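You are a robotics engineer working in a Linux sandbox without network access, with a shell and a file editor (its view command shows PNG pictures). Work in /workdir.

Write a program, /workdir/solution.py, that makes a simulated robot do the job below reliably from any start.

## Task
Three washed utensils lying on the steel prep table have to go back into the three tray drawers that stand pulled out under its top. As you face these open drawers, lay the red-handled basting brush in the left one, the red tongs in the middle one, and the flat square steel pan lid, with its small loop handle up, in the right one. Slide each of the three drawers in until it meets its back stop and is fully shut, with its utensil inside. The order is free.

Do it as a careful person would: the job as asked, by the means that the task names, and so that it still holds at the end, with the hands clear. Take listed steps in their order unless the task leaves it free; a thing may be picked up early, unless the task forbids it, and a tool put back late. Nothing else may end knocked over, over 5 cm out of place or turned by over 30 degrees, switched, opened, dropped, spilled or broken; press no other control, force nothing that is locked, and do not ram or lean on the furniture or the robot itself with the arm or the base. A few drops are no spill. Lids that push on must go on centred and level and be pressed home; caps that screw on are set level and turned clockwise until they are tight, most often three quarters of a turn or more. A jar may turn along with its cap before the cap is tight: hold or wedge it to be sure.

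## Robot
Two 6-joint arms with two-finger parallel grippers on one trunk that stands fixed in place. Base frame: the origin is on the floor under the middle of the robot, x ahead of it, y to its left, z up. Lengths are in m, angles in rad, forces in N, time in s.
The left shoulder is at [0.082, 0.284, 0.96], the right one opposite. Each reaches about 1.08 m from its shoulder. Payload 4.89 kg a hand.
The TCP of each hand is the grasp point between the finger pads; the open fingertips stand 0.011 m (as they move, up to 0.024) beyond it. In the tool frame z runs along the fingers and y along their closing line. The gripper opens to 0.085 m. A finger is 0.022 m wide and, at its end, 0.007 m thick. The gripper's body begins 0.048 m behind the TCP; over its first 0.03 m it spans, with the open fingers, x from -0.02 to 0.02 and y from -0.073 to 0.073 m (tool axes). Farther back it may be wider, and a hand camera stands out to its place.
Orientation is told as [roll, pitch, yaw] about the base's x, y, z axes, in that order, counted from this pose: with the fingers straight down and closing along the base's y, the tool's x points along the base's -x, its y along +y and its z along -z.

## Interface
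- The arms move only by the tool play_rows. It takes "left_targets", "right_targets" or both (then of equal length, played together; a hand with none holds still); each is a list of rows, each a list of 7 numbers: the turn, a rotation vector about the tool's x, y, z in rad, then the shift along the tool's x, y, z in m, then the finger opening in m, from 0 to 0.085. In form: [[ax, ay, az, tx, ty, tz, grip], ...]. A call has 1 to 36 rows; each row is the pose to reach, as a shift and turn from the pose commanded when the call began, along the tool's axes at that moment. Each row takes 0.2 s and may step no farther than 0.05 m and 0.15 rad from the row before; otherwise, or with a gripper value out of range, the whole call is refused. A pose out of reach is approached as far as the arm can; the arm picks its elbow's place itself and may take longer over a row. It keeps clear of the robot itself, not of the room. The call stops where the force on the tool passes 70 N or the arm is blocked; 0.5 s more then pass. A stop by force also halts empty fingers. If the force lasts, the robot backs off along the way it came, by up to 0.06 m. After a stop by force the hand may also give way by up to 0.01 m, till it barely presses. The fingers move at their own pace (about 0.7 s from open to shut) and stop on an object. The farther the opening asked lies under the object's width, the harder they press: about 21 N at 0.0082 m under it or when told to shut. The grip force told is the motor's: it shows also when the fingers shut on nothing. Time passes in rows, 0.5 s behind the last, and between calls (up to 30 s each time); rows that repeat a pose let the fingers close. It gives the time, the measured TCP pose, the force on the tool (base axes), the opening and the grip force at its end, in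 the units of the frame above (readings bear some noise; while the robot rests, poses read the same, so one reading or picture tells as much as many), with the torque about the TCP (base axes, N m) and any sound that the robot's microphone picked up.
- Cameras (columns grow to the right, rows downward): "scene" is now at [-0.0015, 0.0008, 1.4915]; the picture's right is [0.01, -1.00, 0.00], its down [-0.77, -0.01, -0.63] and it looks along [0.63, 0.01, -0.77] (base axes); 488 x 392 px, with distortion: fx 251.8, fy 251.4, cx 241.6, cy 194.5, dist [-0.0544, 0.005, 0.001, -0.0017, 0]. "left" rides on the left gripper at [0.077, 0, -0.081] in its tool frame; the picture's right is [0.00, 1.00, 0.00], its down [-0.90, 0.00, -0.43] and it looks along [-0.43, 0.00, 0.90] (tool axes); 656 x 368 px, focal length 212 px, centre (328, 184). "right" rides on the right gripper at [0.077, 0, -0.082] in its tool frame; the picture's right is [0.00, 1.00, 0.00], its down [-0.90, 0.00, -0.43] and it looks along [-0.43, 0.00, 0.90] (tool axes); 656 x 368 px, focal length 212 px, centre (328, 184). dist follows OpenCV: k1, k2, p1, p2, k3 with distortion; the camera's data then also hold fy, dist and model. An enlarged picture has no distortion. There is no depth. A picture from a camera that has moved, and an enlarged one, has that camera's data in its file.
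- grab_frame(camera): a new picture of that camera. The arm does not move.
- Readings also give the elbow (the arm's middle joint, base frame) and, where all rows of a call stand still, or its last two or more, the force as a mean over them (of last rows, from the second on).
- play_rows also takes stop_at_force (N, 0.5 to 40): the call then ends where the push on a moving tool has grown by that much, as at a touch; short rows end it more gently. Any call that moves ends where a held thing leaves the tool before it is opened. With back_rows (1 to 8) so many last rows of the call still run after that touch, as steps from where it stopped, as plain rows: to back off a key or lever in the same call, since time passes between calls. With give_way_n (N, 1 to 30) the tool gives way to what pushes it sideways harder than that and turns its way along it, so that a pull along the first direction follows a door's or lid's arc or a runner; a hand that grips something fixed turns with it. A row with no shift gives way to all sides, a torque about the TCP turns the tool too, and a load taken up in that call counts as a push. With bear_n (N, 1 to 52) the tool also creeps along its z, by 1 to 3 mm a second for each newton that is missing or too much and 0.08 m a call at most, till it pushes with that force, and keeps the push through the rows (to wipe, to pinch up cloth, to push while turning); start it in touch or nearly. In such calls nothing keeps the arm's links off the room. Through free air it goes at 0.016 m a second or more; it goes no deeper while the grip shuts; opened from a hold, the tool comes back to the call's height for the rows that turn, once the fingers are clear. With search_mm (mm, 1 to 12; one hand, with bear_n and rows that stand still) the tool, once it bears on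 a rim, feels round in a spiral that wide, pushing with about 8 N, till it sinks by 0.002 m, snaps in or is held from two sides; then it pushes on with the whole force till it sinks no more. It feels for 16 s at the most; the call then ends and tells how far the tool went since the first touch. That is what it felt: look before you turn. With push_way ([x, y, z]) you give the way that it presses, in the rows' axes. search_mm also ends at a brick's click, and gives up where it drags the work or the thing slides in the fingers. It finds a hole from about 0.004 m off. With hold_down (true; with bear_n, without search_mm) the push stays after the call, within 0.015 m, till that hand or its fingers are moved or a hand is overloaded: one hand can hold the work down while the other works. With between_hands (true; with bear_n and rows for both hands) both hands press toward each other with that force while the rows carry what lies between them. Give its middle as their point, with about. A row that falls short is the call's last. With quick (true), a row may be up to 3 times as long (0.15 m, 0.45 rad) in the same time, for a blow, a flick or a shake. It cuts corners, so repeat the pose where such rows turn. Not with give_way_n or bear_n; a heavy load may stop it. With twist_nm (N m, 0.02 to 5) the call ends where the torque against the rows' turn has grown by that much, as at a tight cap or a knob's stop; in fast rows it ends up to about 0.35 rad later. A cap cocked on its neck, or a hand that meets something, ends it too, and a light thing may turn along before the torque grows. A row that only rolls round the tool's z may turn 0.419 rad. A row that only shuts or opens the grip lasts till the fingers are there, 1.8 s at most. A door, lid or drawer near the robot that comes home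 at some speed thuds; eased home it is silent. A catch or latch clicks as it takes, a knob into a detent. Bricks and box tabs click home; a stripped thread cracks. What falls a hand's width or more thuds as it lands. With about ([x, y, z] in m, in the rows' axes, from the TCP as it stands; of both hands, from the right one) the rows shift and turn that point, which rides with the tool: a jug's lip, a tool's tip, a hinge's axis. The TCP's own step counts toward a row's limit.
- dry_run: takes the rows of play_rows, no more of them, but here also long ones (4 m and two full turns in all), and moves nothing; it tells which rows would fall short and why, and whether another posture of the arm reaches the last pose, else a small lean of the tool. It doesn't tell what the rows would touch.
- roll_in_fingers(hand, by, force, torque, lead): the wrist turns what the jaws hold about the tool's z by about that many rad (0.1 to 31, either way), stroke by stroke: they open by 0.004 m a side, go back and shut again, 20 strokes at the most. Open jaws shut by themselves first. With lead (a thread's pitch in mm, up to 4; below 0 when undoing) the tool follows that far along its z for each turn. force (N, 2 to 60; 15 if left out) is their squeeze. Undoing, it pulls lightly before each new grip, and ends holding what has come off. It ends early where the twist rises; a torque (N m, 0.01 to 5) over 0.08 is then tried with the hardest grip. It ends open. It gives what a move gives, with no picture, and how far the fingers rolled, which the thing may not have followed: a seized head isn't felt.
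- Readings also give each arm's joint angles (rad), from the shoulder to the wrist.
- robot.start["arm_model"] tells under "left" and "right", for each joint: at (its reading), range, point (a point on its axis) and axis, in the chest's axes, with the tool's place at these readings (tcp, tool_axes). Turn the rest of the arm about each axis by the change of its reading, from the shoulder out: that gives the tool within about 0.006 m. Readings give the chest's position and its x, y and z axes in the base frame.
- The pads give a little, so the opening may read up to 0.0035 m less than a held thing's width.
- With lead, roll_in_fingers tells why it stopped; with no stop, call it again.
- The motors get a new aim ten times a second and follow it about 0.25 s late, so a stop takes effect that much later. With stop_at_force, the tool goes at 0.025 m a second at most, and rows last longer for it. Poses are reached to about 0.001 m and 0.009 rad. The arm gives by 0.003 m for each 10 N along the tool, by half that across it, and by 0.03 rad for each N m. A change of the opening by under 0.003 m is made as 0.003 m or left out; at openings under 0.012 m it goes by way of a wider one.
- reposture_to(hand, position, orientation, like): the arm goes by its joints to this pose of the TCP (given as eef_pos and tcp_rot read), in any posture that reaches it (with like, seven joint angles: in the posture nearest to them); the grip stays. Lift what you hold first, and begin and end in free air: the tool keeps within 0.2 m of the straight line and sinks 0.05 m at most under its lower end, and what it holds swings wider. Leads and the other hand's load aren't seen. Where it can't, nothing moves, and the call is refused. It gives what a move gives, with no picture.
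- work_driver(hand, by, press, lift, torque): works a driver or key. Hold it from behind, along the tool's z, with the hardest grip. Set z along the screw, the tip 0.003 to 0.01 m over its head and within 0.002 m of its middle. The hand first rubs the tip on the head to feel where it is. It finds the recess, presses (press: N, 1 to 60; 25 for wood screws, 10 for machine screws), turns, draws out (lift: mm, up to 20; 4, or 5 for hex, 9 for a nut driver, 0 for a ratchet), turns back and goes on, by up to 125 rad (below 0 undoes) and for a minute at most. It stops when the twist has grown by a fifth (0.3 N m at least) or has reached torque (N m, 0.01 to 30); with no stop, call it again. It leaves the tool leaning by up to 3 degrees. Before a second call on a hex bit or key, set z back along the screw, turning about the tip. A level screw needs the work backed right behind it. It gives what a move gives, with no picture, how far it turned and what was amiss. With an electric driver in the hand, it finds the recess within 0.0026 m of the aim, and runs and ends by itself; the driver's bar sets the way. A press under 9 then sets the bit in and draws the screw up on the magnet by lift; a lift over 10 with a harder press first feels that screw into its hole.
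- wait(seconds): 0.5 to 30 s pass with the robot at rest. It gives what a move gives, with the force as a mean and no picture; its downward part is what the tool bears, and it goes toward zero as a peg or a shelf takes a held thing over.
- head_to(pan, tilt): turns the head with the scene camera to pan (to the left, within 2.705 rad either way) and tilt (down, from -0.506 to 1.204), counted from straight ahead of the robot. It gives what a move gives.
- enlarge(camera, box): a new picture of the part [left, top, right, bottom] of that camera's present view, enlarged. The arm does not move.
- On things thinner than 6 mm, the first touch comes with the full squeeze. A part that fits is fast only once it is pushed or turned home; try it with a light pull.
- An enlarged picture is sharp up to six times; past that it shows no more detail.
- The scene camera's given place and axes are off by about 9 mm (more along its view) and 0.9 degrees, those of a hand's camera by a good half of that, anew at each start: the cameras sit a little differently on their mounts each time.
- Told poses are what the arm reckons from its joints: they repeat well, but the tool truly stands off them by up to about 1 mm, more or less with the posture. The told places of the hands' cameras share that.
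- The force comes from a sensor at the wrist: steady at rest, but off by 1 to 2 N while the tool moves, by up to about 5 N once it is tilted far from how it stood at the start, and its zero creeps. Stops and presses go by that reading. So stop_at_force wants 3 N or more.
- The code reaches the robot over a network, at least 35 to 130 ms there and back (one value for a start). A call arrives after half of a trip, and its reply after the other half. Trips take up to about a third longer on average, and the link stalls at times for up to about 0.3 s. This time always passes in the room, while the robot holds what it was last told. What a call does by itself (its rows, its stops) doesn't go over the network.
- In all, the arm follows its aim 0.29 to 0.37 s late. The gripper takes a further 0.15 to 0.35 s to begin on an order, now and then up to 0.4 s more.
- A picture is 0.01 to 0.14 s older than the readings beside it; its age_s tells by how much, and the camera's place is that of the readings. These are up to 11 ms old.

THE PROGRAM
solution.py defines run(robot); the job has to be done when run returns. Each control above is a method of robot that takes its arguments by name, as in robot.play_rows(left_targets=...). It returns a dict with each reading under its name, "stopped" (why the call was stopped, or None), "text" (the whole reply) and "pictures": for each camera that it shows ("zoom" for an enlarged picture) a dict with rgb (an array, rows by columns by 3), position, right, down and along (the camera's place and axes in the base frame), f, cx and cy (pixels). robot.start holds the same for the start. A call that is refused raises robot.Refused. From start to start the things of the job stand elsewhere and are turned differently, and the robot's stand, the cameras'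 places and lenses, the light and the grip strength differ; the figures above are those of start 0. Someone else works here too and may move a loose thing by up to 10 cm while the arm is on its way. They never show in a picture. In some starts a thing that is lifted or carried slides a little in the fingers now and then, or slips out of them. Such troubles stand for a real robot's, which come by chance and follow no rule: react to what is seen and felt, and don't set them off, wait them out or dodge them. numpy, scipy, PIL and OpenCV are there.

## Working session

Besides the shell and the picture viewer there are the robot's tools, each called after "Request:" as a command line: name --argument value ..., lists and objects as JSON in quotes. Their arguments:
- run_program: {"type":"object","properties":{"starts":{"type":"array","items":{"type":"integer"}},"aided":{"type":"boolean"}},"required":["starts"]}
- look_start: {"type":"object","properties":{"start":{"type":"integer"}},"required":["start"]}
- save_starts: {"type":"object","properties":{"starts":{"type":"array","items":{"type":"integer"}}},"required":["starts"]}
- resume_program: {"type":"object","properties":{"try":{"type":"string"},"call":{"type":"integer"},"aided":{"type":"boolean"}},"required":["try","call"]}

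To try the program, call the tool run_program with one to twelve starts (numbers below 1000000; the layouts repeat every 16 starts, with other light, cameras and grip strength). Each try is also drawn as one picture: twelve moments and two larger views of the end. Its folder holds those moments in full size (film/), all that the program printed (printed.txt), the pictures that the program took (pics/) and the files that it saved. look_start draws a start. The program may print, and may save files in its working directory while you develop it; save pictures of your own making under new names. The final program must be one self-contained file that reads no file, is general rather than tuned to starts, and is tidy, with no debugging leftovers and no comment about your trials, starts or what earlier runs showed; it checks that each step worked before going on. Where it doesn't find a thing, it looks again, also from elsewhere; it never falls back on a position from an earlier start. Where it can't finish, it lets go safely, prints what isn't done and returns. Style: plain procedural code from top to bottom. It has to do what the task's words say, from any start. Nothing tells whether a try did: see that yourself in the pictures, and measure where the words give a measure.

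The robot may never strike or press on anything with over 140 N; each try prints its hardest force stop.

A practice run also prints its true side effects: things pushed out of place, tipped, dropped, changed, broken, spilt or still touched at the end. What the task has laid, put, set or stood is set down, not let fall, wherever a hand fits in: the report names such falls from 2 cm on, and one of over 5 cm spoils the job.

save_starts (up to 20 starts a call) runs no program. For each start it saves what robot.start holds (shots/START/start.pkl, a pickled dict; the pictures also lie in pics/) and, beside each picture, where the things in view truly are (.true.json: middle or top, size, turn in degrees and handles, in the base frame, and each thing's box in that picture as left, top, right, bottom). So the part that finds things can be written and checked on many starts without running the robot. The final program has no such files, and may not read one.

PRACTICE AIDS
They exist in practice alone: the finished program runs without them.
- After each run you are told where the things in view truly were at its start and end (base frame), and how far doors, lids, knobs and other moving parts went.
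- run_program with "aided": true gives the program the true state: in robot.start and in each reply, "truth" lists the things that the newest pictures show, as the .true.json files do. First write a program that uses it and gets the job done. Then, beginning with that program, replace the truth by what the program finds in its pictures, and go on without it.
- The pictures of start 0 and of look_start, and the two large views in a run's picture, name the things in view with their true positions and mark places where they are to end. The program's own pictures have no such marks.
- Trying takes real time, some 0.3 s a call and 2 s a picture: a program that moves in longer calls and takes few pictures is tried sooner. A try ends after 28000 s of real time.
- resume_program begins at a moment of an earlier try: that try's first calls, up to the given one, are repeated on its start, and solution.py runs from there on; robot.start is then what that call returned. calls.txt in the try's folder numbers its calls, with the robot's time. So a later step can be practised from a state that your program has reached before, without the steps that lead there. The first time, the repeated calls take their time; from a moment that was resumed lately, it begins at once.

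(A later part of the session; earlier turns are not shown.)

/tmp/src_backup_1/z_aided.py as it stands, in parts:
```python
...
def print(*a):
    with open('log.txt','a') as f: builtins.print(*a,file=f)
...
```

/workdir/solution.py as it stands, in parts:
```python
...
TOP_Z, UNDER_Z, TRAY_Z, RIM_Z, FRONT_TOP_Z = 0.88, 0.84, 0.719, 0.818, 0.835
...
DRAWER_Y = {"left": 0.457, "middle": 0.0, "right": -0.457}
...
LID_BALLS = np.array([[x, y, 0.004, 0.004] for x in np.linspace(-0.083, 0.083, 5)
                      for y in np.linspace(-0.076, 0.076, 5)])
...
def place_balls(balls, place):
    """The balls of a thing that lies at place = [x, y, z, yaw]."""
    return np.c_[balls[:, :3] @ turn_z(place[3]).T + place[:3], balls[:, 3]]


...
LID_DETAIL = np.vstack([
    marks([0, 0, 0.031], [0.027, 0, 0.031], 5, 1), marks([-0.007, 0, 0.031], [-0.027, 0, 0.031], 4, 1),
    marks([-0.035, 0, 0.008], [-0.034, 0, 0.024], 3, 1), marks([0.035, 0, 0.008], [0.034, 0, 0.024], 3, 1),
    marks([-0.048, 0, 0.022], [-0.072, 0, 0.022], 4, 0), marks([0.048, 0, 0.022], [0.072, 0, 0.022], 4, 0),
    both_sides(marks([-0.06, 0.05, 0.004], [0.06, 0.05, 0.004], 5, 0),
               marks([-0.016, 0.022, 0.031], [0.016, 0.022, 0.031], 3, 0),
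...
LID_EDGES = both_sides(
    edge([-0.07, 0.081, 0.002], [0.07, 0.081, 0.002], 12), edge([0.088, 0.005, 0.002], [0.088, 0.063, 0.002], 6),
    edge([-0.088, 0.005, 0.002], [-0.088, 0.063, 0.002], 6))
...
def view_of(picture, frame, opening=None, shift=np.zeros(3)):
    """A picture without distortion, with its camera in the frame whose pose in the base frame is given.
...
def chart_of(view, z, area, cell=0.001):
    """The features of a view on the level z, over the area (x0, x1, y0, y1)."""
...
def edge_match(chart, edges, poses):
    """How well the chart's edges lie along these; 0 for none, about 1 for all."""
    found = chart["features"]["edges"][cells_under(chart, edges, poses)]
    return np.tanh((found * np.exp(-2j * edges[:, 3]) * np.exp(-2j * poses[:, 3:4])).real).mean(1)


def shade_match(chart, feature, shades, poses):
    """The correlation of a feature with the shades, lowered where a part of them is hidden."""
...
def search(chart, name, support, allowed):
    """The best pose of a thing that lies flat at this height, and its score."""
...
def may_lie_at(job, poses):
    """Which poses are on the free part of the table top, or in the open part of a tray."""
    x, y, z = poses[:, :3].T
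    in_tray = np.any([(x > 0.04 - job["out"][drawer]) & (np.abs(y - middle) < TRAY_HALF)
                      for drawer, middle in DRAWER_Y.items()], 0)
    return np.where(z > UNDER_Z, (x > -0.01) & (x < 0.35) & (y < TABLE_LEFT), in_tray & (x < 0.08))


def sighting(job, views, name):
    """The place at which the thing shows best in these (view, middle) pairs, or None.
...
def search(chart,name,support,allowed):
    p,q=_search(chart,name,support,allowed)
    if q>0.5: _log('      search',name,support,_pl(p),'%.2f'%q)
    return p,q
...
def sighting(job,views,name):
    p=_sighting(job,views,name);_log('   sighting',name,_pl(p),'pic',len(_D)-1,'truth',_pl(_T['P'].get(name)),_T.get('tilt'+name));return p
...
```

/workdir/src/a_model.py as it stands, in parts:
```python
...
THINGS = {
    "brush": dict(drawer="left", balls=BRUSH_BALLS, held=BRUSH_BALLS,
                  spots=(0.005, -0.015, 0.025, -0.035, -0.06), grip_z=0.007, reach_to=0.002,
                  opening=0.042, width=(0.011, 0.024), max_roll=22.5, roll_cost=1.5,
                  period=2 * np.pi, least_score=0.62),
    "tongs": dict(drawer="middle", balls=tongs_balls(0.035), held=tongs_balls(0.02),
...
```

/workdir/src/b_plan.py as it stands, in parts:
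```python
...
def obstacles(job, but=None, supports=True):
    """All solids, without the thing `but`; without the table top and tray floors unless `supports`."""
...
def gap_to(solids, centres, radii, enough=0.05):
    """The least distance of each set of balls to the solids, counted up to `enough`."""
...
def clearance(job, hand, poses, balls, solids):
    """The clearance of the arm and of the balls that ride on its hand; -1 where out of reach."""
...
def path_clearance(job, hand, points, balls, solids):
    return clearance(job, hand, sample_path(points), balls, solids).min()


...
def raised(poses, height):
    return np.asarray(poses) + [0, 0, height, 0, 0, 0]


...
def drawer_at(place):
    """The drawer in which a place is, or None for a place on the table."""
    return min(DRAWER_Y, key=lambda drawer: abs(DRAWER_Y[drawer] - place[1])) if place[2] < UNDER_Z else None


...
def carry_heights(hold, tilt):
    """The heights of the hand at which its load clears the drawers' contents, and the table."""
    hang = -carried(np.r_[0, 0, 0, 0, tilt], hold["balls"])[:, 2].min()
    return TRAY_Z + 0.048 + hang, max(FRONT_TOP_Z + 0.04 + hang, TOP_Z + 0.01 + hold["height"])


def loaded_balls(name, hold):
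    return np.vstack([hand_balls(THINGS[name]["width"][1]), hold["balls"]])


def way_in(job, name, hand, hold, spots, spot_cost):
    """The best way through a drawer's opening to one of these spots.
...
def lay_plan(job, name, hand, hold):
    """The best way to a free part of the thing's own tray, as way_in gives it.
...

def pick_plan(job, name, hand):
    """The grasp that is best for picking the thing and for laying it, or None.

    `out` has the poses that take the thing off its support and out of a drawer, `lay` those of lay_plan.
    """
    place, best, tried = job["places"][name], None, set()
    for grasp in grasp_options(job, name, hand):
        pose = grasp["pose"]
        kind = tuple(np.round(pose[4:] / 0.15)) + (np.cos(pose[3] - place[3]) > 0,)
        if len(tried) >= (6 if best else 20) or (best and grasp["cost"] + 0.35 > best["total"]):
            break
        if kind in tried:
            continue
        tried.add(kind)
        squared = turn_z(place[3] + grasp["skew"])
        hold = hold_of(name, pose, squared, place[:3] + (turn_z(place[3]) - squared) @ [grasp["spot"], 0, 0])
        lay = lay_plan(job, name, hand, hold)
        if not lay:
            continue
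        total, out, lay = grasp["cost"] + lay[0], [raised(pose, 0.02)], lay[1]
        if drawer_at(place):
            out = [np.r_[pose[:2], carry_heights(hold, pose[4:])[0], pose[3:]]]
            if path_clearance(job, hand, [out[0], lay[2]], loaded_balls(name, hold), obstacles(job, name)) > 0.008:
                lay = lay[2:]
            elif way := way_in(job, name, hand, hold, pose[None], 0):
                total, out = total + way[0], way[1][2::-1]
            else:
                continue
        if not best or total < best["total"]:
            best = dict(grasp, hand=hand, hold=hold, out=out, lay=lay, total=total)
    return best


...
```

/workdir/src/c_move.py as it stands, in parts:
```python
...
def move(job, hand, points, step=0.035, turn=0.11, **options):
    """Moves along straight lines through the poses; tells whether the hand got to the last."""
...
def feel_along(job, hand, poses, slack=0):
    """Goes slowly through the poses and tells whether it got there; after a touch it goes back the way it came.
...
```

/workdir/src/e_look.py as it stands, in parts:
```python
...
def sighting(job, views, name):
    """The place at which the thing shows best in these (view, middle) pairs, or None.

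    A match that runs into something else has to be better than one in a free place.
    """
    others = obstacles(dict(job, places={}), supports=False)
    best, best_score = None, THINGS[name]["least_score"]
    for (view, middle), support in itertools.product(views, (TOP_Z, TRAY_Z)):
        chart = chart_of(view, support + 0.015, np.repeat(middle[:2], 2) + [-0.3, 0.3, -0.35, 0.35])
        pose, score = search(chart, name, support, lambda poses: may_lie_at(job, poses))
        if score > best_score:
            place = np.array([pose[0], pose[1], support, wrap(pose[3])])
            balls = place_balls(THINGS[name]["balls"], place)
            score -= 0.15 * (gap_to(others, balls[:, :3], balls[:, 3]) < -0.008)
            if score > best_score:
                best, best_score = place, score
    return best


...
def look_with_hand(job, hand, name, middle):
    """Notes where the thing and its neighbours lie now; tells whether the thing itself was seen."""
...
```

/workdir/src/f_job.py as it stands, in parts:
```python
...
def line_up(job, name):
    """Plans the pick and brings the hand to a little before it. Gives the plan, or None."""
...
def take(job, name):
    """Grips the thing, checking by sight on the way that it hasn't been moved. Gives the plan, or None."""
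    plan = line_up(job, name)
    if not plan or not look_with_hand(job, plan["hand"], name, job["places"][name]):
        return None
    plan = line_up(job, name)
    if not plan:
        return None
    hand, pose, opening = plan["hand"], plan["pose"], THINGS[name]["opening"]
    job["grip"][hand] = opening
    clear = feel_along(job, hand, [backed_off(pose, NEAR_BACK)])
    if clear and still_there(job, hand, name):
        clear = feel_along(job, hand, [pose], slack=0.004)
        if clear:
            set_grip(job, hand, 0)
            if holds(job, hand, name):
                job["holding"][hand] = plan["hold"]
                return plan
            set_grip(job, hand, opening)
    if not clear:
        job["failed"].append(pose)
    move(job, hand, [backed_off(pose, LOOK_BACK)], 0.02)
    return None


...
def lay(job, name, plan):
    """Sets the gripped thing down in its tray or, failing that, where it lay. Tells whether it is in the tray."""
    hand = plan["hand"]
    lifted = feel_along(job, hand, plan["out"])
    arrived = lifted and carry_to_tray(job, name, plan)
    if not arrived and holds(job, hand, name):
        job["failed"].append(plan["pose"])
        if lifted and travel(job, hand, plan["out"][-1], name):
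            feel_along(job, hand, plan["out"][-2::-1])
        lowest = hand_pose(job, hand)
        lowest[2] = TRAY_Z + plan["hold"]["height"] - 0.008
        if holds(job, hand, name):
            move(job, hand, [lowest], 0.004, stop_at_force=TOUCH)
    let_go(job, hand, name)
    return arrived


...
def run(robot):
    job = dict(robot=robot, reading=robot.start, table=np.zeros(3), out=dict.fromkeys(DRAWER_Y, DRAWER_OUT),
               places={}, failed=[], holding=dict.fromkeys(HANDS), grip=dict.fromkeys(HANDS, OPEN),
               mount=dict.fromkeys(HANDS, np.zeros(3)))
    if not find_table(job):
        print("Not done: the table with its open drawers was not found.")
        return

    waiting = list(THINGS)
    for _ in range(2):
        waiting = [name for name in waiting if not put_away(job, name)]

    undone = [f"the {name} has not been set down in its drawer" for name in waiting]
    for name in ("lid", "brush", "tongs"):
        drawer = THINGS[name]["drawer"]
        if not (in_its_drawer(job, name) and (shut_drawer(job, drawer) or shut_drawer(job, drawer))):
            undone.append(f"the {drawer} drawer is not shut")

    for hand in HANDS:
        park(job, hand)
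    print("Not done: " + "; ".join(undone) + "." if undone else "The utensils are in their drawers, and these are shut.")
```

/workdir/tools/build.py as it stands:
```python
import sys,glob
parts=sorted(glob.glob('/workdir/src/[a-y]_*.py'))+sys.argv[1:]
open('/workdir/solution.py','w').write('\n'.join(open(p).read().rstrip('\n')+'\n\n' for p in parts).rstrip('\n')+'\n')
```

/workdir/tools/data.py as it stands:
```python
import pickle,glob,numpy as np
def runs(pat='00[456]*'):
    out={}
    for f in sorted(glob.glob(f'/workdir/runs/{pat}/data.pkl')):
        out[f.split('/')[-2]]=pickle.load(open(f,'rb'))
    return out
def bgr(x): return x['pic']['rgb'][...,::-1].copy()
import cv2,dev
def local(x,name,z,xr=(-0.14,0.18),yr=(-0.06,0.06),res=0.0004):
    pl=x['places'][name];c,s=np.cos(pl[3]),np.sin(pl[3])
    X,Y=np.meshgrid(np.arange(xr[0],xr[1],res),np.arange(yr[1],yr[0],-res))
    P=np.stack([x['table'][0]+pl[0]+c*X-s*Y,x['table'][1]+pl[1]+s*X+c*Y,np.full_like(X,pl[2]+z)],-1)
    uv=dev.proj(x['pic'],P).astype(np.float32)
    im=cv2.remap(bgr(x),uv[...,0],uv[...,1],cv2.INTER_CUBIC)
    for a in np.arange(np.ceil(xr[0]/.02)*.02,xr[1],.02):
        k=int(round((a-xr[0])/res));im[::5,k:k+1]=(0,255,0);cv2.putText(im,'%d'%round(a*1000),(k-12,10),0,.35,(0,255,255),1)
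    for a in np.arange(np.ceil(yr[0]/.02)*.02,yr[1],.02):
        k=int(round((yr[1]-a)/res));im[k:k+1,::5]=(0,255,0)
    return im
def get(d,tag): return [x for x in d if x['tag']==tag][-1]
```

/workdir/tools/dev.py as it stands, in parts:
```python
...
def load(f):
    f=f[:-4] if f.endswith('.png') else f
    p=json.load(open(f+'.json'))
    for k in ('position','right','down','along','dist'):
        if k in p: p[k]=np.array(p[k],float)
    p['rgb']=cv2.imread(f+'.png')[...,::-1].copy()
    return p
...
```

View /workdir/views/s28.png

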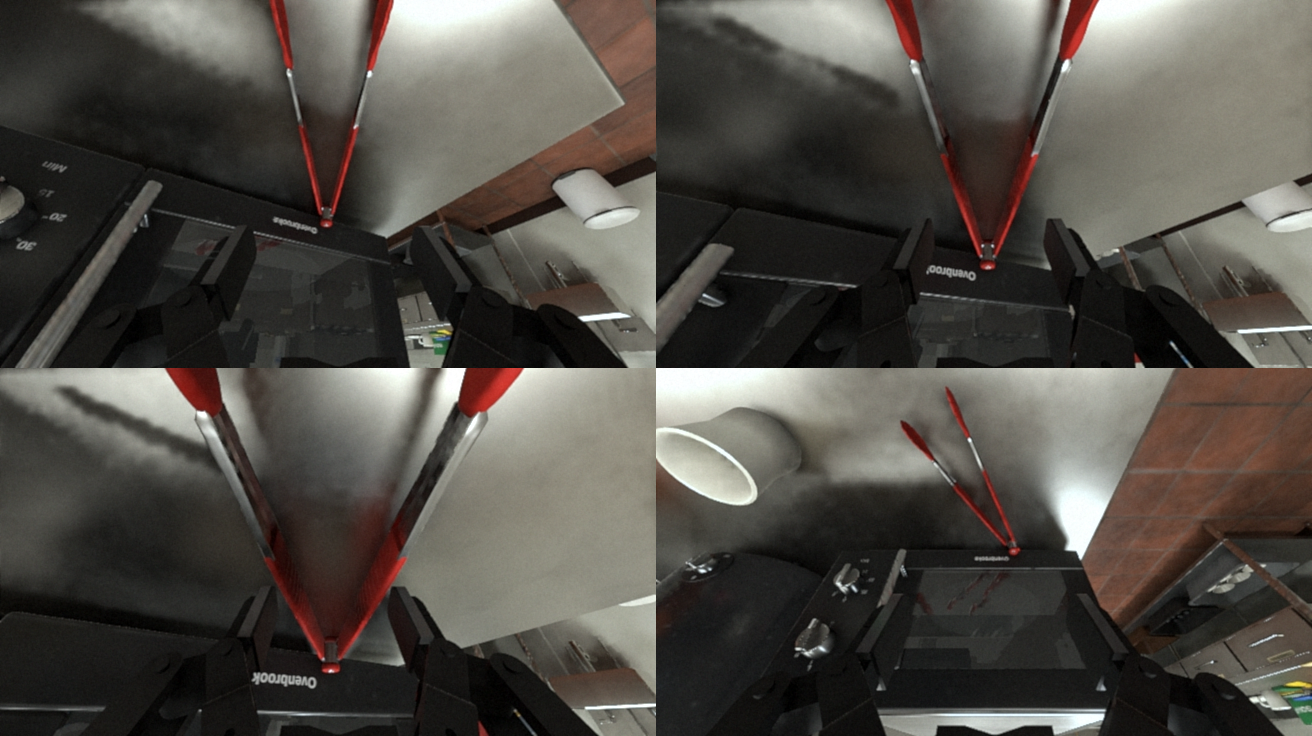

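```bash
cd /workdir && python - <<'E'
import pickle,numpy as np
D=pickle.load(open('runs/011_start28/data.pkl','rb'))
o=D[-1]['true_table'];print(o)
seen=set()
for d in D:
    for t in d['truth'] or []:
        if t['name'] in seen: continue
        seen.add(t['name'])
        print({k:(np.round(np.array(v)-(o if k in('centre','top') else 0),3).tolist() if k in('centre','top') else v) for k,v in t.items() if k not in('box',)})
E
grep -n "Side\|side" runs/011_start28/printed.txt | head; cat tools/odd.py; cat tools/trand.py
```

```text
[0.83  0.079 0.   ]
{'name': 'basting brush', 'centre': [0.101, 0.379, 0.887], 'size': [0.24, 0.048, 0.014], 'yaw': -9.0, 'tilt': 0, 'foot_top_z': [0.88, 0.894]}
{'name': 'tool drawer tray', 'top': [-0.03, 0.457, 0.719], 'size': [0.393, 0.436], 'yaw': -90.0}
{'name': 'tool drawer', 'centre': [-0.126, 0.456, 0.753], 'handles': [[0.518, 0.536, 0.76]], 'moves': 'slides', 'axis': [-1.0, 0.0, 0.0], 'now': 0.3, 'shut_open': [0.0, 0.368]}
{'name': 'tongs', 'centre': [0.181, 0.542, 0.895], 'size': [0.269, 0.045, 0.03], 'yaw': -151.0, 'tilt': 0, 'foot_top_z': [0.88, 0.91], 'handles': [[1.032, 0.649, 0.895]]}
{'name': 'scoop drawer tray', 'top': [-0.03, 0.0, 0.719], 'size': [0.393, 0.436], 'yaw': -90.0}
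{'name': 'scoop drawer', 'centre': [-0.126, -0.001, 0.753], 'handles': [[0.518, 0.079, 0.76]], 'moves': 'slides', 'axis': [-1.0, 0.0, 0.0], 'now': 0.3, 'shut_open': [0.0, 0.368]}
{'name': 'sixth-size pan lid', 'centre': [0.12, -0.403, 0.898], 'size': [0.176, 0.162, 0.036], 'yaw': 82.0, 'tilt': 0, 'foot_top_z': [0.88, 0.916], 'handles': [[0.95, -0.324, 0.911]]}
{'name': 'lid drawer tray', 'top': [-0.03, -0.457, 0.719], 'size': [0.393, 0.436], 'yaw': -90.0}
{'name': 'lid drawer', 'centre': [-0.126, -0.458, 0.753], 'handles': [[0.518, -0.378, 0.76]], 'moves': 'slides', 'axis': [-1.0, 0.0, 0.0], 'now': 0.3, 'shut_open': [0.0, 0.368]}
{'name': 'mug', 'centre': [0.1, 0.255, 0.926], 'size': [0.113, 0.082, 0.093], 'yaw': -90.0, 'tilt': 0, 'foot_top_z': [0.88, 0.973]}
{'name': 'microwave power dial', 'centre': [0.28, 0.338, 1.074], 'handles': [[1.11, 0.417, 1.074]], 'moves': 'turns', 'axis': [1.0, 0.0, 0.0], 'pivot': [1.124, 0.417, 1.074], 'now': 180.0, 'shut_open': [0.0, 180.0]}
{'name': 'turner', 'centre': [-0.045, 0.507, 0.728], 'size': [0.36, 0.074, 0.018], 'yaw': 0.0, 'tilt': 0, 'foot_top_z': [0.718, 0.738]}
{'name': 'spinner crank', 'centre': [0.055, -0.192, 1.114], 'handles': [[0.885, -0.12, 1.124]], 'moves': 'turns', 'axis': [0.0, 0.0, 1.0], 'pivot': [0.885, -0.07, 1.089], 'now': -0.0, 'shut_open': [0.0, 360.0]}
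{'name': 'microwave timer dial', 'centre': [0.28, 0.338, 0.977], 'handles': [[1.11, 0.417, 0.977]], 'moves': 'turns', 'axis': [1.0, 0.0, 0.0], 'pivot': [1.124, 0.417, 0.977], 'now': 0.0, 'shut_open': [0.0, 300.0]}
{'name': 'microwave door', 'centre': [0.308, 0.567, 1.021], 'handles': [[1.086, 0.501, 1.021]], 'moves': 'turns', 'axis': [0.0, 0.0, -1.0], 'pivot': [1.124, 0.818, 1.015], 'now': 0.0, 'shut_open': [0.0, 100.0]}
{'name': 'wet radish', 'centre': [0.058, 0.095, 0.893], 'size': [0.034, 0.032, 0.03], 'yaw': -90.0, 'tilt': 23, 'foot_top_z': [0.872, 0.915]}
{'name': 'scraper', 'centre': [-0.04, 0.307, 0.729], 'size': [0.21, 0.08, 0.02], 'yaw': 0.0, 'tilt': 0, 'foot_top_z': [0.719, 0.739]}
{'name': 'spatula', 'centre': [-0.06, 0.607, 0.725], 'size': [0.35, 0.068, 0.012], 'yaw': 0.0, 'tilt': 0, 'foot_top_z': [0.718, 0.731]}
{'name': 'whisk', 'centre': [-0.03, 0.13, 0.746], 'size': [0.289, 0.056, 0.053], 'yaw': 0.0, 'tilt': 0, 'foot_top_z': [0.719, 0.772], 'handles': [[0.72, 0.207, 0.733]]}
{'name': 'microwave turntable', 'centre': [0.473, 0.559, 0.928], 'moves': 'turns', 'axis': [0.0, 0.0, 1.0], 'pivot': [1.303, 0.638, 0.92], 'now': 0.0, 'shut_open': [0.0, 90.0]}
{'name': 'salad spinner', 'centre': [0.132, -0.149, 0.985], 'size': [0.23, 0.234, 0.21], 'yaw': -90.0, 'tilt': 0, 'foot_top_z': [0.88, 1.09]}
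{'name': 'spinner basket', 'centre': [0.14, -0.149, 0.936], 'moves': 'turns', 'axis': [0.0, 0.0, 1.0], 'pivot': [0.97, -0.07, 0.899], 'now': -0.0, 'shut_open': [0.0, 360.0]}
{'name': 'toaster cancel button', 'centre': [0.355, -0.559, 0.918], 'handles': [[1.183, -0.48, 0.918]], 'moves': 'slides', 'axis': [1.0, 0.0, 0.0], 'now': -0.0, 'shut_open': [0.0, 0.002]}
{'name': 'blender speed dial', 'centre': [0.407, -0.289, 0.965], 'handles': [[1.238, -0.21, 0.965]], 'moves': 'turns', 'axis': [1.0, 0.0, -0.06], 'pivot': [1.249, -0.21, 0.964], 'now': 0.0, 'shut_open': [0.0, 120.0]}
{'name': 'toaster browning dial', 'centre': [0.352, -0.619, 0.918], 'handles': [[1.181, -0.54, 0.918]], 'moves': 'turns', 'axis': [1.0, 0.0, 0.0], 'pivot': [1.188, -0.54, 0.918], 'now': 100.0, 'shut_open': [0.0, 250.0]}
{'name': 'ladle', 'centre': [-0.03, -0.12, 0.763], 'size': [0.309, 0.082, 0.087], 'yaw': 0.0, 'tilt': 0, 'foot_top_z': [0.719, 0.806], 'handles': [[0.744, -0.04, 0.736]]}
"""Short digest of irregular events in dev logs: python tools/odd.py 010"""
import sys,glob,re
for f in sorted(glob.glob('/workdir/runs/%s*/log.txt'%sys.argv[1])):
    L=open(f).read().split('\n');out=[];ctx=''
    for i,l in enumerate(L):
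        if '>>' in l: ctx=l.split('>>')[1].strip()
        odd=('-> False' in l or ('-> None' in l and 'look_with_head' not in l) or 'REFUSED' in l or 'heard' in l or 'out of reach' in l or 'left the tool' in l)
        if 'stopped' in l and not (ctx.startswith('lay') and float(re.search(r'\[\S+ \S+ (\S+)\|',l).group(1))<0.775): odd=True
        if odd: out.append(re.sub(r' +',' ',l)[:170])
    q={}
    for l in L:
        m=re.search(r'search (\w+) (\S+) \[(.*?)\] (\S+)',l)
        if m: q.setdefault(m.group(1),{})[m.group(3)[:11]]=float(m.group(4))
        m=re.search(r'sighting (\w+) \[(.*?)\]',l)
        if m:
            v=q[m.group(1)].get(m.group(2)[:11]);q.setdefault('min'+m.group(1),[]).append(v)
    print(f.split('/')[-2],'least scores',{k[3:]:min(x for x in v if x) for k,v in q.items() if k.startswith('min')})
    for o in out[:int(sys.argv[2]) if len(sys.argv)>2 else 12]: print('   ',o)
import sys,time;sys.path.insert(0,'/workdir');sys.path.insert(0,'/workdir/tools')
from solution import *
from data import runs
import multiprocessing as mp,pickle
np.set_printoptions(precision=3,suppress=True,linewidth=200)
L=[]
for k,d in runs().items():
    P={};[P.update(x['places']) for x in d[1:3]];L.append((k,d[0]['table'],P))
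MODE=sys.argv[1];N=int(sys.argv[2])
def one(i):
    rng=np.random.default_rng(i);k,T,P=L[i%16];name=list(THINGS)[(i//16)%3];P=dict(P)
    if name!='brush': P['brush']=np.array([-.1,.4,TRAY_Z,0.1])
    job=dict(table=T,out=dict.fromkeys(DRAWER_Y,.3),places=P,fallen={},failed=[],holding=dict.fromkeys(HANDS),grip=dict.fromkeys(HANDS,OPEN))
    p0=P[name]
    for _ in range(2000):
        if MODE=='moved':
            a=rng.uniform(0,6.28);r=rng.uniform(.04,.1);p=p0+[r*np.cos(a),r*np.sin(a),0,rng.normal()*.15]
            if not(0.03<p[0] and p[1]<TABLE_LEFT-.04): continue
        else:
            dr=THINGS[name]['drawer'] if name!='tongs' or rng.random()<.5 else 'left'
            p=np.array([rng.uniform(-.19,-.05),DRAWER_Y[dr]+rng.uniform(-.15,.15),TRAY_Z,rng.uniform(-3.14,3.14)])
        b=place_balls(THINGS[name]['balls'],p)
        so=obstacles(job,name,supports=False)
        if MODE=='over': so=np.array([s for d in DRAWER_Y for s in drawer_solids(job,d,DRAWER_SOLIDS)])
        if gap_to(so,b[:,:3],b[:,3])>0.002: break
    P[name]=p
    t0=time.time();r='none'
    for hand in hands_for(job,p):
        plan=pick_plan(job,name,hand)
        if plan:
            w1=find_way(job,hand,park_pose(job,hand),backed_off(plan['pose'],LOOK_BACK),hand_balls(OPEN),obstacles(job))
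            job['holding'][hand]=plan['hold']
            w2=len(plan['lay'])==2 or find_way(job,hand,plan['out'][-1],plan['lay'][0],np.vstack([hand_balls(0.015),plan['hold']['balls']]),obstacles(job,name))
            r='ok' if w1 and w2 else 'noway%d%d'%(bool(w1),bool(w2))
            if r=='ok' and name in job['fallen'] and np.linalg.norm(carried(plan['lay'][-1],plan['hold']['origin'][None])[0,:2]-p[:2])<0.07: r='close'
            break
    return k,name,p,r,time.time()-t0
if __name__=='__main__':
    cv2.setNumThreads(1)
    with mp.Pool(2) as Pl: O=Pl.map(one,range(N))
    for n in THINGS:
        A=[o for o in O if o[1]==n];print(n,sum(o[3]=='ok' for o in A),'/',len(A),'t %.1f max %.1f'%(np.mean([o[4] for o in A]),max(o[4] for o in A)))
        for o in [o for o in A if o[3]!='ok'][:14]: print('   ',o[0],o[2][:2],round(np.degrees(o[2][3])),o[3])
```

```bash
cd /workdir && python - <<'E'
import re
def sub(f,a,b):
    s=open(f).read();assert s.count(a)==1,(f,a,s.count(a));open(f,'w').write(s.replace(a,b))
sub('src/e_look.py','''            score -= 0.15 * (gap_to(others, balls[:, :3], balls[:, 3]) < -0.008)
''','''            score -= 0.15 * (np.mean(gap_to(others, balls[:, None, :3], balls[:, None, 3]) < -0.005) > 0.1)
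''')
sub('src/b_plan.py','''def pick_plan(job, name, hand):
    """The grasp that is best for picking the thing and for laying it, or None.

    `out` has the poses that take the thing off its support and out of a drawer, `lay` those of lay_plan.
    """''','''def lift_off(job, name, hand, pose, hold):
    """The first pose after a grasp: a little higher, and away from whatever the thing lies against."""
    shifts = [(0, 0)] + [(d * x, d * y) for d in (0.012, 0.024) for x, y in ((-1, 0), (1, 0), (0, 1), (0, -1))]
    poses = pose + np.array([[x, y, 0.005, 0, 0, 0] for x, y in shifts])
    gaps = clearance(job, hand, poses, loaded_balls(name, hold), obstacles(job, name, supports=False))
    return poses[np.argmax(np.minimum(gaps, 0.006))]


def pick_plan(job, name, hand):
    """The grasp that is best for picking the thing and for laying it, or None.

    `out` has the poses that take the thing off its support and out of a drawer, `lay` those of lay_plan.
    """''')
sub('src/b_plan.py','''        total, out, lay = grasp["cost"] + lay[0], [raised(pose, 0.02)], lay[1]
        if drawer_at(place):
            out = [np.r_[pose[:2], carry_heights(hold, pose[4:])[0], pose[3:]]]
            if path_clearance(job, hand, [out[0], lay[2]], loaded_balls(name, hold), obstacles(job, name)) > 0.008:
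                lay = lay[2:]
            elif way := way_in(job, name, hand, hold, pose[None], 0):
                total, out = total + way[0], way[1][2::-1]
            else:
                continue
''','''        free = lift_off(job, name, hand, pose, hold)
        total, out, lay = grasp["cost"] + lay[0], [free, raised(free, 0.015)], lay[1]
        if drawer_at(place):
            out[1][2] = carry_heights(hold, pose[4:])[0]
            if path_clearance(job, hand, [out[1], lay[2]], loaded_balls(name, hold), obstacles(job, name)) > 0.005:
                lay = lay[2:]
            elif way := way_in(job, name, hand, hold, free[None], 0):
                total, out = total + way[0], way[1][::-1]
            else:
                continue
''')
sub('src/f_job.py','''    lifted = feel_along(job, hand, plan["out"])
''','''    lifted = move(job, hand, plan["out"][:1], 0.004) and feel_along(job, hand, plan["out"][1:])
''')
sub('src/f_job.py','''    plan = line_up(job, name)
    if not plan or not look_with_hand(job, plan["hand"], name, job["places"][name]):
        return None
    plan = line_up(job, name)
''','''    plan = line_up(job, name)
    if plan and not look_with_hand(job, plan["hand"], name, job["places"][name]):
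        job["failed"].append(plan["pose"])
        return None
    plan = plan and line_up(job, name)
''')
sub('src/f_job.py','''f"the {name} has not been set down in its drawer"''','''f"the {name} could not be set down in the {THINGS[name]['drawer']} drawer"''')
E
python tools/build.py && cat tools/tsee.py && grep -n "brush" runs/011_start27/log.txt | cut -c1-190 | grep -v search | head -50
```

```text
import sys,time;sys.path.insert(0,'/workdir')
from data import *
from solution import *
import multiprocessing as mp
R=runs();F=pickle.load(open('/workdir/views/frames.pkl','rb'))
def one(k):
    d=R[k];out=[]
    for x in d:
        t=x['tag'].split('_')
        if t[0] not in('zoomL','zoomR','pre','near','check'): continue
        head=x['cam']=='scene'
        v=view_of(x['pic'],F[k][0] if head else np.r_[x['table'][:2],0,0,0,0],None if head else x['grip'],np.zeros(3) if head else F[k][2][x['cam']])
        z=TRAY_Z if t[0]=='check' else TOP_Z
        m={'zoomL':.5,'zoomR':-.5}.get(t[0]) or v['eye'][1]
        area=(-0.3,0.15,m-.3,m+.3) if t[0]=='check' else (-0.1,0.42,m-.35,m+.35)
        t0=time.time();ch=chart_of(v,z+0.015,area)
        for n in THINGS:
            al=(lambda p:(p[:,0]>-0.25)&(p[:,0]<0.05)) if t[0]=='check' else (lambda p:(p[:,0]>0)&(p[:,0]<0.33)&(p[:,1]<TABLE_LEFT))
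            pose,q=search(ch,n,z,al);tr=x['places'].get(n)
            target=(t[-1]==n) or (t[0]=='zoomL' and n!='lid') or (t[0]=='zoomR' and n=='lid')
            e=None
            if pose is not None and tr is not None and abs(tr[2]-z)<0.01:
                dy=wrap(pose[3]-tr[3]) if n!='lid' else wrap(2*(pose[3]-tr[3]))/2
                e=np.r_[((pose[:3]-tr[:3])@turn_z(tr[3]))[:2]*1000,np.degrees(dy)]
            out.append((k,x['tag'],n,target,q,e,pose,time.time()-t0))
    return out
if __name__=='__main__':
    cv2.setNumThreads(1)
    with mp.Pool(2) as P: O=sum(P.map(one,list(R)),[])
    pickle.dump(O,open('/workdir/views/see.pkl','wb'))
    np.set_printoptions(precision=2,suppress=True,linewidth=200)
    good=lambda o:o[5] is not None and np.hypot(*o[5][:2])<25 and abs(o[5][2])<12
    for n in THINGS:
        for t in('zoom','pre','near','check'):
            L=[o for o in O if o[2]==n and o[1].startswith(t) and o[3]];G=[o for o in L if good(o)];E=np.array([o[5] for o in G])
            print(n,t,'%d/%d'%(len(G),len(L)),'q',np.sort([o[4] for o in G])[[0,1,len(G)//2]],'mean',E.mean(0),'sd',E.std(0),'max',np.abs(E).max(0))
            for o in L:
                if not good(o): print('   MISS',o[0],o[1],'%.2f'%o[4],o[5],o[6])
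        W=sorted([o for o in O if o[2]==n and not good(o) and not o[3]],key=lambda o:-o[4])[:6]
        for o in W: print('   false',o[0],o[1],'%.2f'%o[4],o[5],o[6][:4])
    print('time',np.mean([o[7] for o in O if o[2]=='lid']))
6:   5.6    sighting brush [0.067 0.402 0.880|   8] pic 3 truth [0.074 0.402 0.880|   6] 0
24:  18.4 >> put_away brush
25:  18.4 >> take brush
26:  18.4    pick_plan brush left -> [0.070 0.403 0.907|   8   0   5] cost 0.09 total 0.66 lay [-0.100 0.397 0.746|  10   0   5] (0.7s)
33:  25.4    sighting brush [0.071 0.402 0.880|   7] pic 6 truth [0.074 0.402 0.880|   6] 0
36:  25.4    pick_plan brush left -> [0.072 0.402 0.908|   7   0  10] cost 0.18 total 0.70 lay [-0.100 0.397 0.747|  10   0  10] (0.9s)
41:  33.3    sighting brush [0.072 0.402 0.880|   7] pic 7 truth [0.074 0.402 0.880|   6] 0
42:  33.3    still_there left brush -> True (0.5s)
47:  36.8    sighting brush [0.072 0.402 0.880|   6] pic 8 truth [0.074 0.402 0.880|   6] 0
49:  39.3 << take brush -> True (3.7s)
50:  39.3 >> lay brush
56:  48.0    let_go brush [-0.103 0.400 0.719|   8]
57:  48.0 << lay brush -> False (0.0s)
58:  48.0 >> find_thing brush
63:  52.0    sighting brush [-0.137 0.376 0.719|  -8] pic 9 truth None 0
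64:  52.0 << find_thing brush -> True (0.5s)
65:  52.0 >> take brush
66:  52.0    pick_plan brush left -> None (10.1s)
67:  52.0    pick_plan brush right -> [-0.142 0.364 0.754| 172 -22 -15] cost 1.63 total 3.70 lay [-0.120 0.377 0.754| 180 -22 -15] (1.1s)
74:  75.8    sighting brush [-0.132 0.378 0.719|  -8] pic 10 truth None 0
75:  75.8    pick_plan brush left -> [-0.127 0.377 0.745|  -8   0   0] cost 0.01 total 0.66 lay [-0.100 0.397 0.745|  10   0  -0] (2.5s)
83:  96.0    sighting brush [-0.139 0.378 0.719|  -8] pic 11 truth None 0
84:  96.0    still_there left brush -> True (0.3s)
88:  99.2    sighting brush [-0.139 0.376 0.719|  -8] pic 12 truth None 0
90: 101.5 << take brush -> True (14.6s)
91: 101.5 >> lay brush
97: 114.2    let_go brush [-0.105 0.397 0.719|  10]
98: 114.2 << lay brush -> True (0.0s)
99: 114.2 >> find_thing brush
104: 118.1    sighting brush [-0.111 0.396 0.719|  10] pic 13 truth [-0.109 0.395 0.719|  10] 180
105: 118.1 << find_thing brush -> True (0.5s)
106: 118.1 << put_away brush -> True (19.3s)
```

```bash
cd /workdir && cat > tools/tsight.py <<'E'
"""sighting() on all logged hand pictures of dev runs: python tools/tsight.py '01[01]'"""
import sys,time,glob,pickle;sys.path.insert(0,'/workdir')
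from solution import *
import multiprocessing as mp
def one(f):
    out=[]
    for i,x in enumerate(pickle.load(open(f,'rb'))):
        n=x['tag'].split('_')[-1]
        if n not in THINGS or x['cam']=='scene' or x['tag'].startswith('bottom'): continue
        T=x['table'];job=dict(table=T,out=dict.fromkeys(DRAWER_Y,.3),places={})
        v=view_of(x['pic'],np.array([T[0],T[1],0,T[2],0,0]),x['grip'],x['mount'][x['cam']])
        mid=x['known'].get(n,np.r_[v['eye'][:2],0,0])
        for m in THINGS:
            out.append((f.split('/')[-2],i,x['tag'],m,m==n,sighting(job,[(v,mid)],m),x['places'].get(m)))
    return out
if __name__=='__main__':
    cv2.setNumThreads(1);np.set_printoptions(precision=3,suppress=True)
    with mp.Pool(2) as P: O=sum(P.map(one,sorted(glob.glob('/workdir/runs/%s*/data.pkl'%sys.argv[1]))),[])
    ok=0
    for r,i,tag,m,tg,p,t in O:
        if p is None:
            if tg: print('miss',r,i,tag,t)
        elif t is None or np.linalg.norm(p[:3]-t[:3])>.02: print('false' if t is not None else 'no truth',r,i,tag,m,tg,p,t)
        else: ok+=1
    print(ok,'ok of',len(O))
E
time python tools/tsight.py '01[01]'
```

```text
false 010_start16 8 find_thing_brush lid False [-0.171  0.395  0.719  0.052] [ 0.133 -0.592  0.88   2.967]
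false 010_start16 11 find_thing_tongs lid False [-0.087 -0.12   0.719 -0.04 ] [ 0.133 -0.592  0.88   2.967]
false 010_start17 6 take_brush lid False [0.071 0.428 0.719 1.296] [ 0.116 -0.552  0.88   0.419]
false 010_start17 8 find_thing_brush lid False [-0.002  0.467  0.719 -3.141] [ 0.116 -0.552  0.88   0.419]
false 010_start17 11 find_thing_tongs lid False [-0.093 -0.12   0.719 -0.015] [ 0.116 -0.552  0.88   0.419]
false 010_start18 6 take_brush lid False [-0.055  0.291  0.719  0.01 ] [ 0.089 -0.489  0.88   3.072]
false 010_start18 8 find_thing_brush lid False [-0.164  0.412  0.719 -3.134] [ 0.089 -0.489  0.88   3.072]
false 010_start18 11 find_thing_tongs lid False [-0.039  0.12   0.719 -0.075] [ 0.089 -0.489  0.88   3.072]
false 010_start19 8 find_thing_brush lid False [-0.171  0.396  0.719  0.062] [ 0.152 -0.391  0.88  -1.152]
false 010_start19 11 find_thing_tongs lid False [-0.025 -0.12   0.719  0.054] [ 0.152 -0.391  0.88  -1.152]
false 010_start20 6 take_brush lid False [-0.045  0.295  0.719  3.122] [ 0.141 -0.526  0.88  -1.606]
false 010_start20 8 find_thing_brush lid False [-0.108  0.328  0.719  0.075] [ 0.141 -0.526  0.88  -1.606]
false 010_start20 11 find_thing_tongs lid False [-0.143 -0.122  0.719 -0.078] [ 0.141 -0.526  0.88  -1.606]
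false 010_start21 8 find_thing_brush lid False [-0.01   0.466  0.719  0.   ] [ 0.12  -0.456  0.88   0.908]
false 010_start21 9 take_brush lid False [-0.043  0.296  0.719  1.571] [ 0.12  -0.456  0.88   0.908]
false 010_start21 10 still_there_brush lid False [-0.059  0.3    0.719 -0.01 ] [ 0.12  -0.456  0.88   0.908]
false 010_start21 11 find_thing_brush lid False [-0.167  0.486  0.719  0.   ] [ 0.12  -0.456  0.88   0.908]
false 010_start21 14 find_thing_tongs lid False [-0.088 -0.12   0.719 -0.005] [ 0.12  -0.456  0.88   0.908]
false 010_start22 8 find_thing_brush lid False [-0.001  0.466  0.719  0.007] [ 0.096 -0.562  0.88  -1.885]
false 010_start22 11 find_thing_tongs lid False [0.032 0.038 0.719 0.025] [ 0.096 -0.562  0.88  -1.885]
false 010_start24 7 still_there_brush lid False [-0.002  0.527  0.719  1.601] [ 0.085 -0.487  0.88  -1.396]
false 010_start24 8 find_thing_brush lid False [-0.169  0.484  0.719  0.   ] [ 0.085 -0.487  0.88  -1.396]
false 010_start24 9 take_tongs lid False [-0.107  0.292  0.719  3.137] [ 0.085 -0.487  0.88  -1.396]
false 010_start24 11 find_thing_tongs lid False [-0.086 -0.119  0.719 -0.01 ] [ 0.085 -0.487  0.88  -1.396]
false 011_start25 6 take_brush lid False [0.036 0.482 0.719 2.82 ] [ 0.111 -0.568  0.88   1.85 ]
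false 011_start25 9 find_thing_brush lid False [-0.006  0.467  0.719 -3.126] [ 0.111 -0.568  0.88   1.85 ]
false 011_start25 16 find_thing_tongs lid False [0.033 0.037 0.719 3.132] [ 0.111 -0.568  0.88   1.85 ]
false 011_start26 6 take_brush lid False [0.062 0.445 0.719 1.391] [ 0.15  -0.594  0.88   0.471]
false 011_start26 9 find_thing_brush lid False [-0.004  0.468  0.719  0.   ] [ 0.15  -0.594  0.88   0.471]
false 011_start26 13 find_thing_tongs lid False [-0.061 -0.12   0.719 -0.025] [ 0.15  -0.594  0.88   0.471]
no truth 011_start27 9 find_thing_brush brush True [-0.137  0.376  0.719 -0.139] None
no truth 011_start27 10 take_brush brush True [-0.132  0.378  0.719 -0.145] None
no truth 011_start27 11 still_there_brush brush True [-0.139  0.378  0.719 -0.147] None
false 011_start27 13 find_thing_brush lid False [-0.171  0.393  0.719  0.062] [ 0.141 -0.398  0.88   1.676]
false 011_start27 17 find_thing_tongs lid False [-0.093 -0.121  0.719  3.114] [ 0.141 -0.398  0.88   1.676]
false 011_start28 9 find_thing_brush lid False [-0.169  0.486  0.719 -0.018] [ 0.12  -0.403  0.88   1.431]
false 011_start29 6 take_brush lid False [0.001 0.511 0.719 1.75 ] [ 0.107 -0.57   0.88  -0.175]
false 011_start29 9 take_brush lid False [0.091 0.39  0.88  3.009] [ 0.107 -0.57   0.88  -0.175]
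false 011_start29 12 find_thing_brush lid False [-0.004  0.466  0.719 -3.124] [ 0.107 -0.57   0.88  -0.175]
false 011_start29 16 find_thing_tongs lid False [-0.096 -0.119  0.719 -0.038] [ 0.107 -0.57   0.88  -0.175]
false 011_start30 9 find_thing_brush lid False [-0.17   0.393  0.719  0.044] [ 0.147 -0.396  0.88  -1.117]
false 011_start30 13 find_thing_tongs lid False [-0.024 -0.119  0.719 -0.01 ] [ 0.147 -0.396  0.88  -1.117]
false 011_start31 9 find_thing_brush lid False [-0.102  0.328  0.719  0.062] [ 0.124 -0.515  0.88  -2.059]
false 011_start31 13 find_thing_tongs lid False [-0.145 -0.119  0.719  3.064] [ 0.124 -0.515  0.88  -2.059]
miss 011_start40 7 still_there_brush [0.125 0.427 0.88  0.017]
false 011_start40 12 find_thing_brush lid False [-0.171  0.395  0.719  0.057] [ 0.085 -0.487  0.88  -1.396]
false 011_start40 13 take_tongs lid False [-0.108  0.294  0.719 -0.01 ] [ 0.085 -0.487  0.88  -1.396]
false 011_start40 16 find_thing_tongs lid False [-0.171 -0.051  0.719  0.002] [ 0.085 -0.487  0.88  -1.396]
212 ok of 561
real	2m16.461s
user	3m55.164s
sys	0m9.004s
```

```bash
cd /workdir && time python tools/trand.py tray 96
```

```text
brush 32 / 32 t 1.6 max 2.6
tongs 32 / 32 t 2.2 max 3.4
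lid 32 / 32 t 0.4 max 0.4
real	1m9.802s
user	2m10.102s
sys	0m4.327s
```

```bash
cd /workdir && cat > /tmp/tl.py <<'E'
import sys,time,glob,pickle;sys.path.insert(0,'/workdir')
from solution import *
import multiprocessing as mp
def one(f):
    out=[]
    for i,x in enumerate(pickle.load(open(f,'rb'))):
        n=x['tag'].split('_')[-1]
        if n not in THINGS or x['cam']=='scene' or x['tag'].startswith('bottom'): continue
        T=x['table'];job=dict(table=T,out=dict.fromkeys(DRAWER_Y,.3),places=x['known'])
        v=view_of(x['pic'],np.array([T[0],T[1],0,T[2],0,0]),x['grip'],x['mount'][x['cam']])
        mid=x['known'].get(n,np.r_[v['eye'][:2],0,0])
        for sup in (TOP_Z,TRAY_Z):
            ch=chart_of(v,sup+.015,np.repeat(mid[:2],2)+[-.3,.3,-.35,.35])
            p,q=search(ch,'lid',sup,lambda p:may_lie_at(job,p))
            if q<.5: continue
            pl=np.array([p[0],p[1],sup,p[3]]);b=place_balls(LID_BALLS,pl)
            g=gap_to(obstacles(job,'lid',False),b[:,None,:3],b[:,None,3])
            parts=[float(edge_match(ch,LID_EDGES,p[None])[0]),float(shade_match(ch,'detail',LID_DETAIL,p[None])[0])]
            t=x['places'].get('lid');good=t is not None and np.linalg.norm(pl[:3]-t[:3])<.02
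            out.append((good,x['tag'],q,*parts,np.mean(g<-.003),pl))
    return out
if __name__=='__main__':
    cv2.setNumThreads(1);np.set_printoptions(precision=2,suppress=True,linewidth=200)
    with mp.Pool(2) as P: O=sum(P.map(one,sorted(glob.glob('/workdir/runs/01[01]*/data.pkl'))),[])
    pickle.dump(O,open('/tmp/tl.pkl','wb'))
    for tag in('take_lid','still_there_lid','find_thing_lid'):
        A=np.array([o[2:6] for o in O if o[0] and o[1]==tag]);print(tag,len(A),'min',A.min(0),'med',np.median(A,0),'max',A.max(0))
    for o in sorted([o for o in O if not o[0]],key=lambda o:-o[2])[:45]: print(o[1],np.array(o[2:6]),o[6])
E
time python /tmp/tl.py
```

```text
take_lid 18 min [0.73 0.44 0.89 0.  ] med [0.87 0.63 0.93 0.  ] max [0.97 0.81 0.95 0.  ]
still_there_lid 18 min [0.59 0.22 0.75 0.  ] med [0.73 0.52 0.83 0.  ] max [0.88 0.76 0.86 0.  ]
find_thing_lid 18 min [0.78 0.48 0.9  0.  ] med [0.89 0.68 0.94 0.  ] max [0.94 0.79 0.95 0.  ]
find_thing_tongs [0.69 0.56 0.69 0.28] [-0.02 -0.12  0.72 -0.01]
find_thing_brush [0.68 0.51 0.74 0.4 ] [-0.01  0.47  0.72  3.16]
find_thing_tongs [0.68 0.42 0.82 0.2 ] [-0.09 -0.12  0.72 -0.01]
take_brush [0.68 0.42 0.81 0.44] [-0.04  0.29  0.72  3.12]
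find_thing_brush [0.67 0.41 0.82 0.12] [-0.16  0.41  0.72  3.15]
find_thing_tongs [0.65 0.45 0.74 0.2 ] [-0.09 -0.12  0.72 -0.02]
find_thing_brush [0.65 0.51 0.68 0.44] [-0.    0.47  0.72  3.14]
find_thing_brush [0.65 0.43 0.78 0.44] [-0.    0.47  0.72  0.  ]
find_thing_tongs [0.65 0.45 0.73 0.28] [-0.03 -0.12  0.72  0.05]
find_thing_tongs [0.65 0.38 0.8  0.2 ] [-0.1  -0.12  0.72 -0.04]
find_thing_tongs [0.64 0.33 0.84 0.24] [-0.09 -0.12  0.72 -0.04]
find_thing_tongs [0.64 0.37 0.8  0.24] [-0.09 -0.12  0.72  3.11]
take_brush [0.64 0.48 0.68 0.48] [-0.05  0.29  0.72  0.01]
find_thing_brush [0.63 0.41 0.74 0.12] [-0.17  0.49  0.72 -0.02]
take_lid [0.62 0.22 0.91 0.  ] [ 0.06 -0.39  0.72  0.04]
take_brush [0.62 0.23 0.89 0.56] [0.   0.51 0.72 1.75]
take_brush [0.62 0.2  0.92 0.24] [0.07 0.43 0.72 1.3 ]
find_thing_brush [0.62 0.42 0.7  0.48] [-0.    0.47  0.72  0.01]
find_thing_tongs [0.62 0.28 0.84 0.2 ] [-0.09 -0.12  0.72 -0.01]
find_thing_tongs [0.61 0.3  0.81 0.12] [-0.17 -0.05  0.72  0.  ]
take_brush [0.61 0.66 0.46 0.48] [-0.04  0.3   0.72  1.57]
find_thing_brush [0.61 0.23 0.88 0.16] [-0.17  0.4   0.72  0.06]
find_thing_tongs [0.61 0.39 0.72 0.28] [-0.04  0.12  0.72 -0.08]
find_thing_brush [0.6  0.24 0.86 0.24] [-0.17  0.4   0.72  0.05]
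find_thing_tongs [0.6  0.21 0.88 0.16] [-0.15 -0.12  0.72  3.06]
still_there_brush [0.59 0.36 0.72 0.28] [-0.06  0.3   0.72 -0.01]
find_thing_brush [0.59 0.34 0.75 0.4 ] [-0.01  0.47  0.72  0.  ]
find_thing_brush [0.59 0.32 0.76 0.4 ] [-0.    0.47  0.72  3.16]
find_thing_brush [0.59 0.28 0.83 0.4 ] [-0.1   0.33  0.72  0.06]
find_thing_brush [0.59 0.22 0.85 0.28] [-0.11  0.33  0.72  0.08]
take_brush [0.59 0.16 0.91 0.32] [0.06 0.45 0.72 1.39]
take_tongs [0.59 0.28 0.79 0.32] [-0.11  0.29  0.72  3.14]
find_thing_brush [0.59 0.22 0.85 0.2 ] [-0.17  0.39  0.72  0.04]
find_thing_brush [0.59 0.29 0.78 0.04] [-0.17  0.48  0.72  0.  ]
take_brush [0.59 0.21 0.85 0.44] [0.04 0.48 0.72 2.82]
find_thing_brush [0.58 0.22 0.84 0.2 ] [-0.17  0.39  0.72  0.06]
find_thing_tongs [0.58 0.2  0.86 0.24] [-0.14 -0.12  0.72 -0.08]
find_thing_brush [0.58 0.3  0.76 0.  ] [-0.17  0.49  0.72  0.  ]
take_lid [0.58 0.27 0.79 0.08] [ 0.01 -0.57  0.72  1.4 ]
find_thing_tongs [0.57 0.27 0.77 0.16] [0.03 0.04 0.72 3.13]
take_lid [0.57 0.16 0.89 0.  ] [ 0.05 -0.4   0.72  0.05]
take_brush [0.57 0.19 0.85 0.  ] [0.   0.69 0.88 1.46]
still_there_lid [0.57 0.14 0.89 0.  ] [ 0.02 -0.4   0.72  0.02]
find_thing_tongs [0.56 0.25 0.78 0.16] [0.03 0.04 0.72 0.03]
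take_brush [0.56 0.17 0.85 0.04] [0.09 0.39 0.88 3.01]
real	0m53.924s
user	1m31.854s
sys	0m3.027s
```

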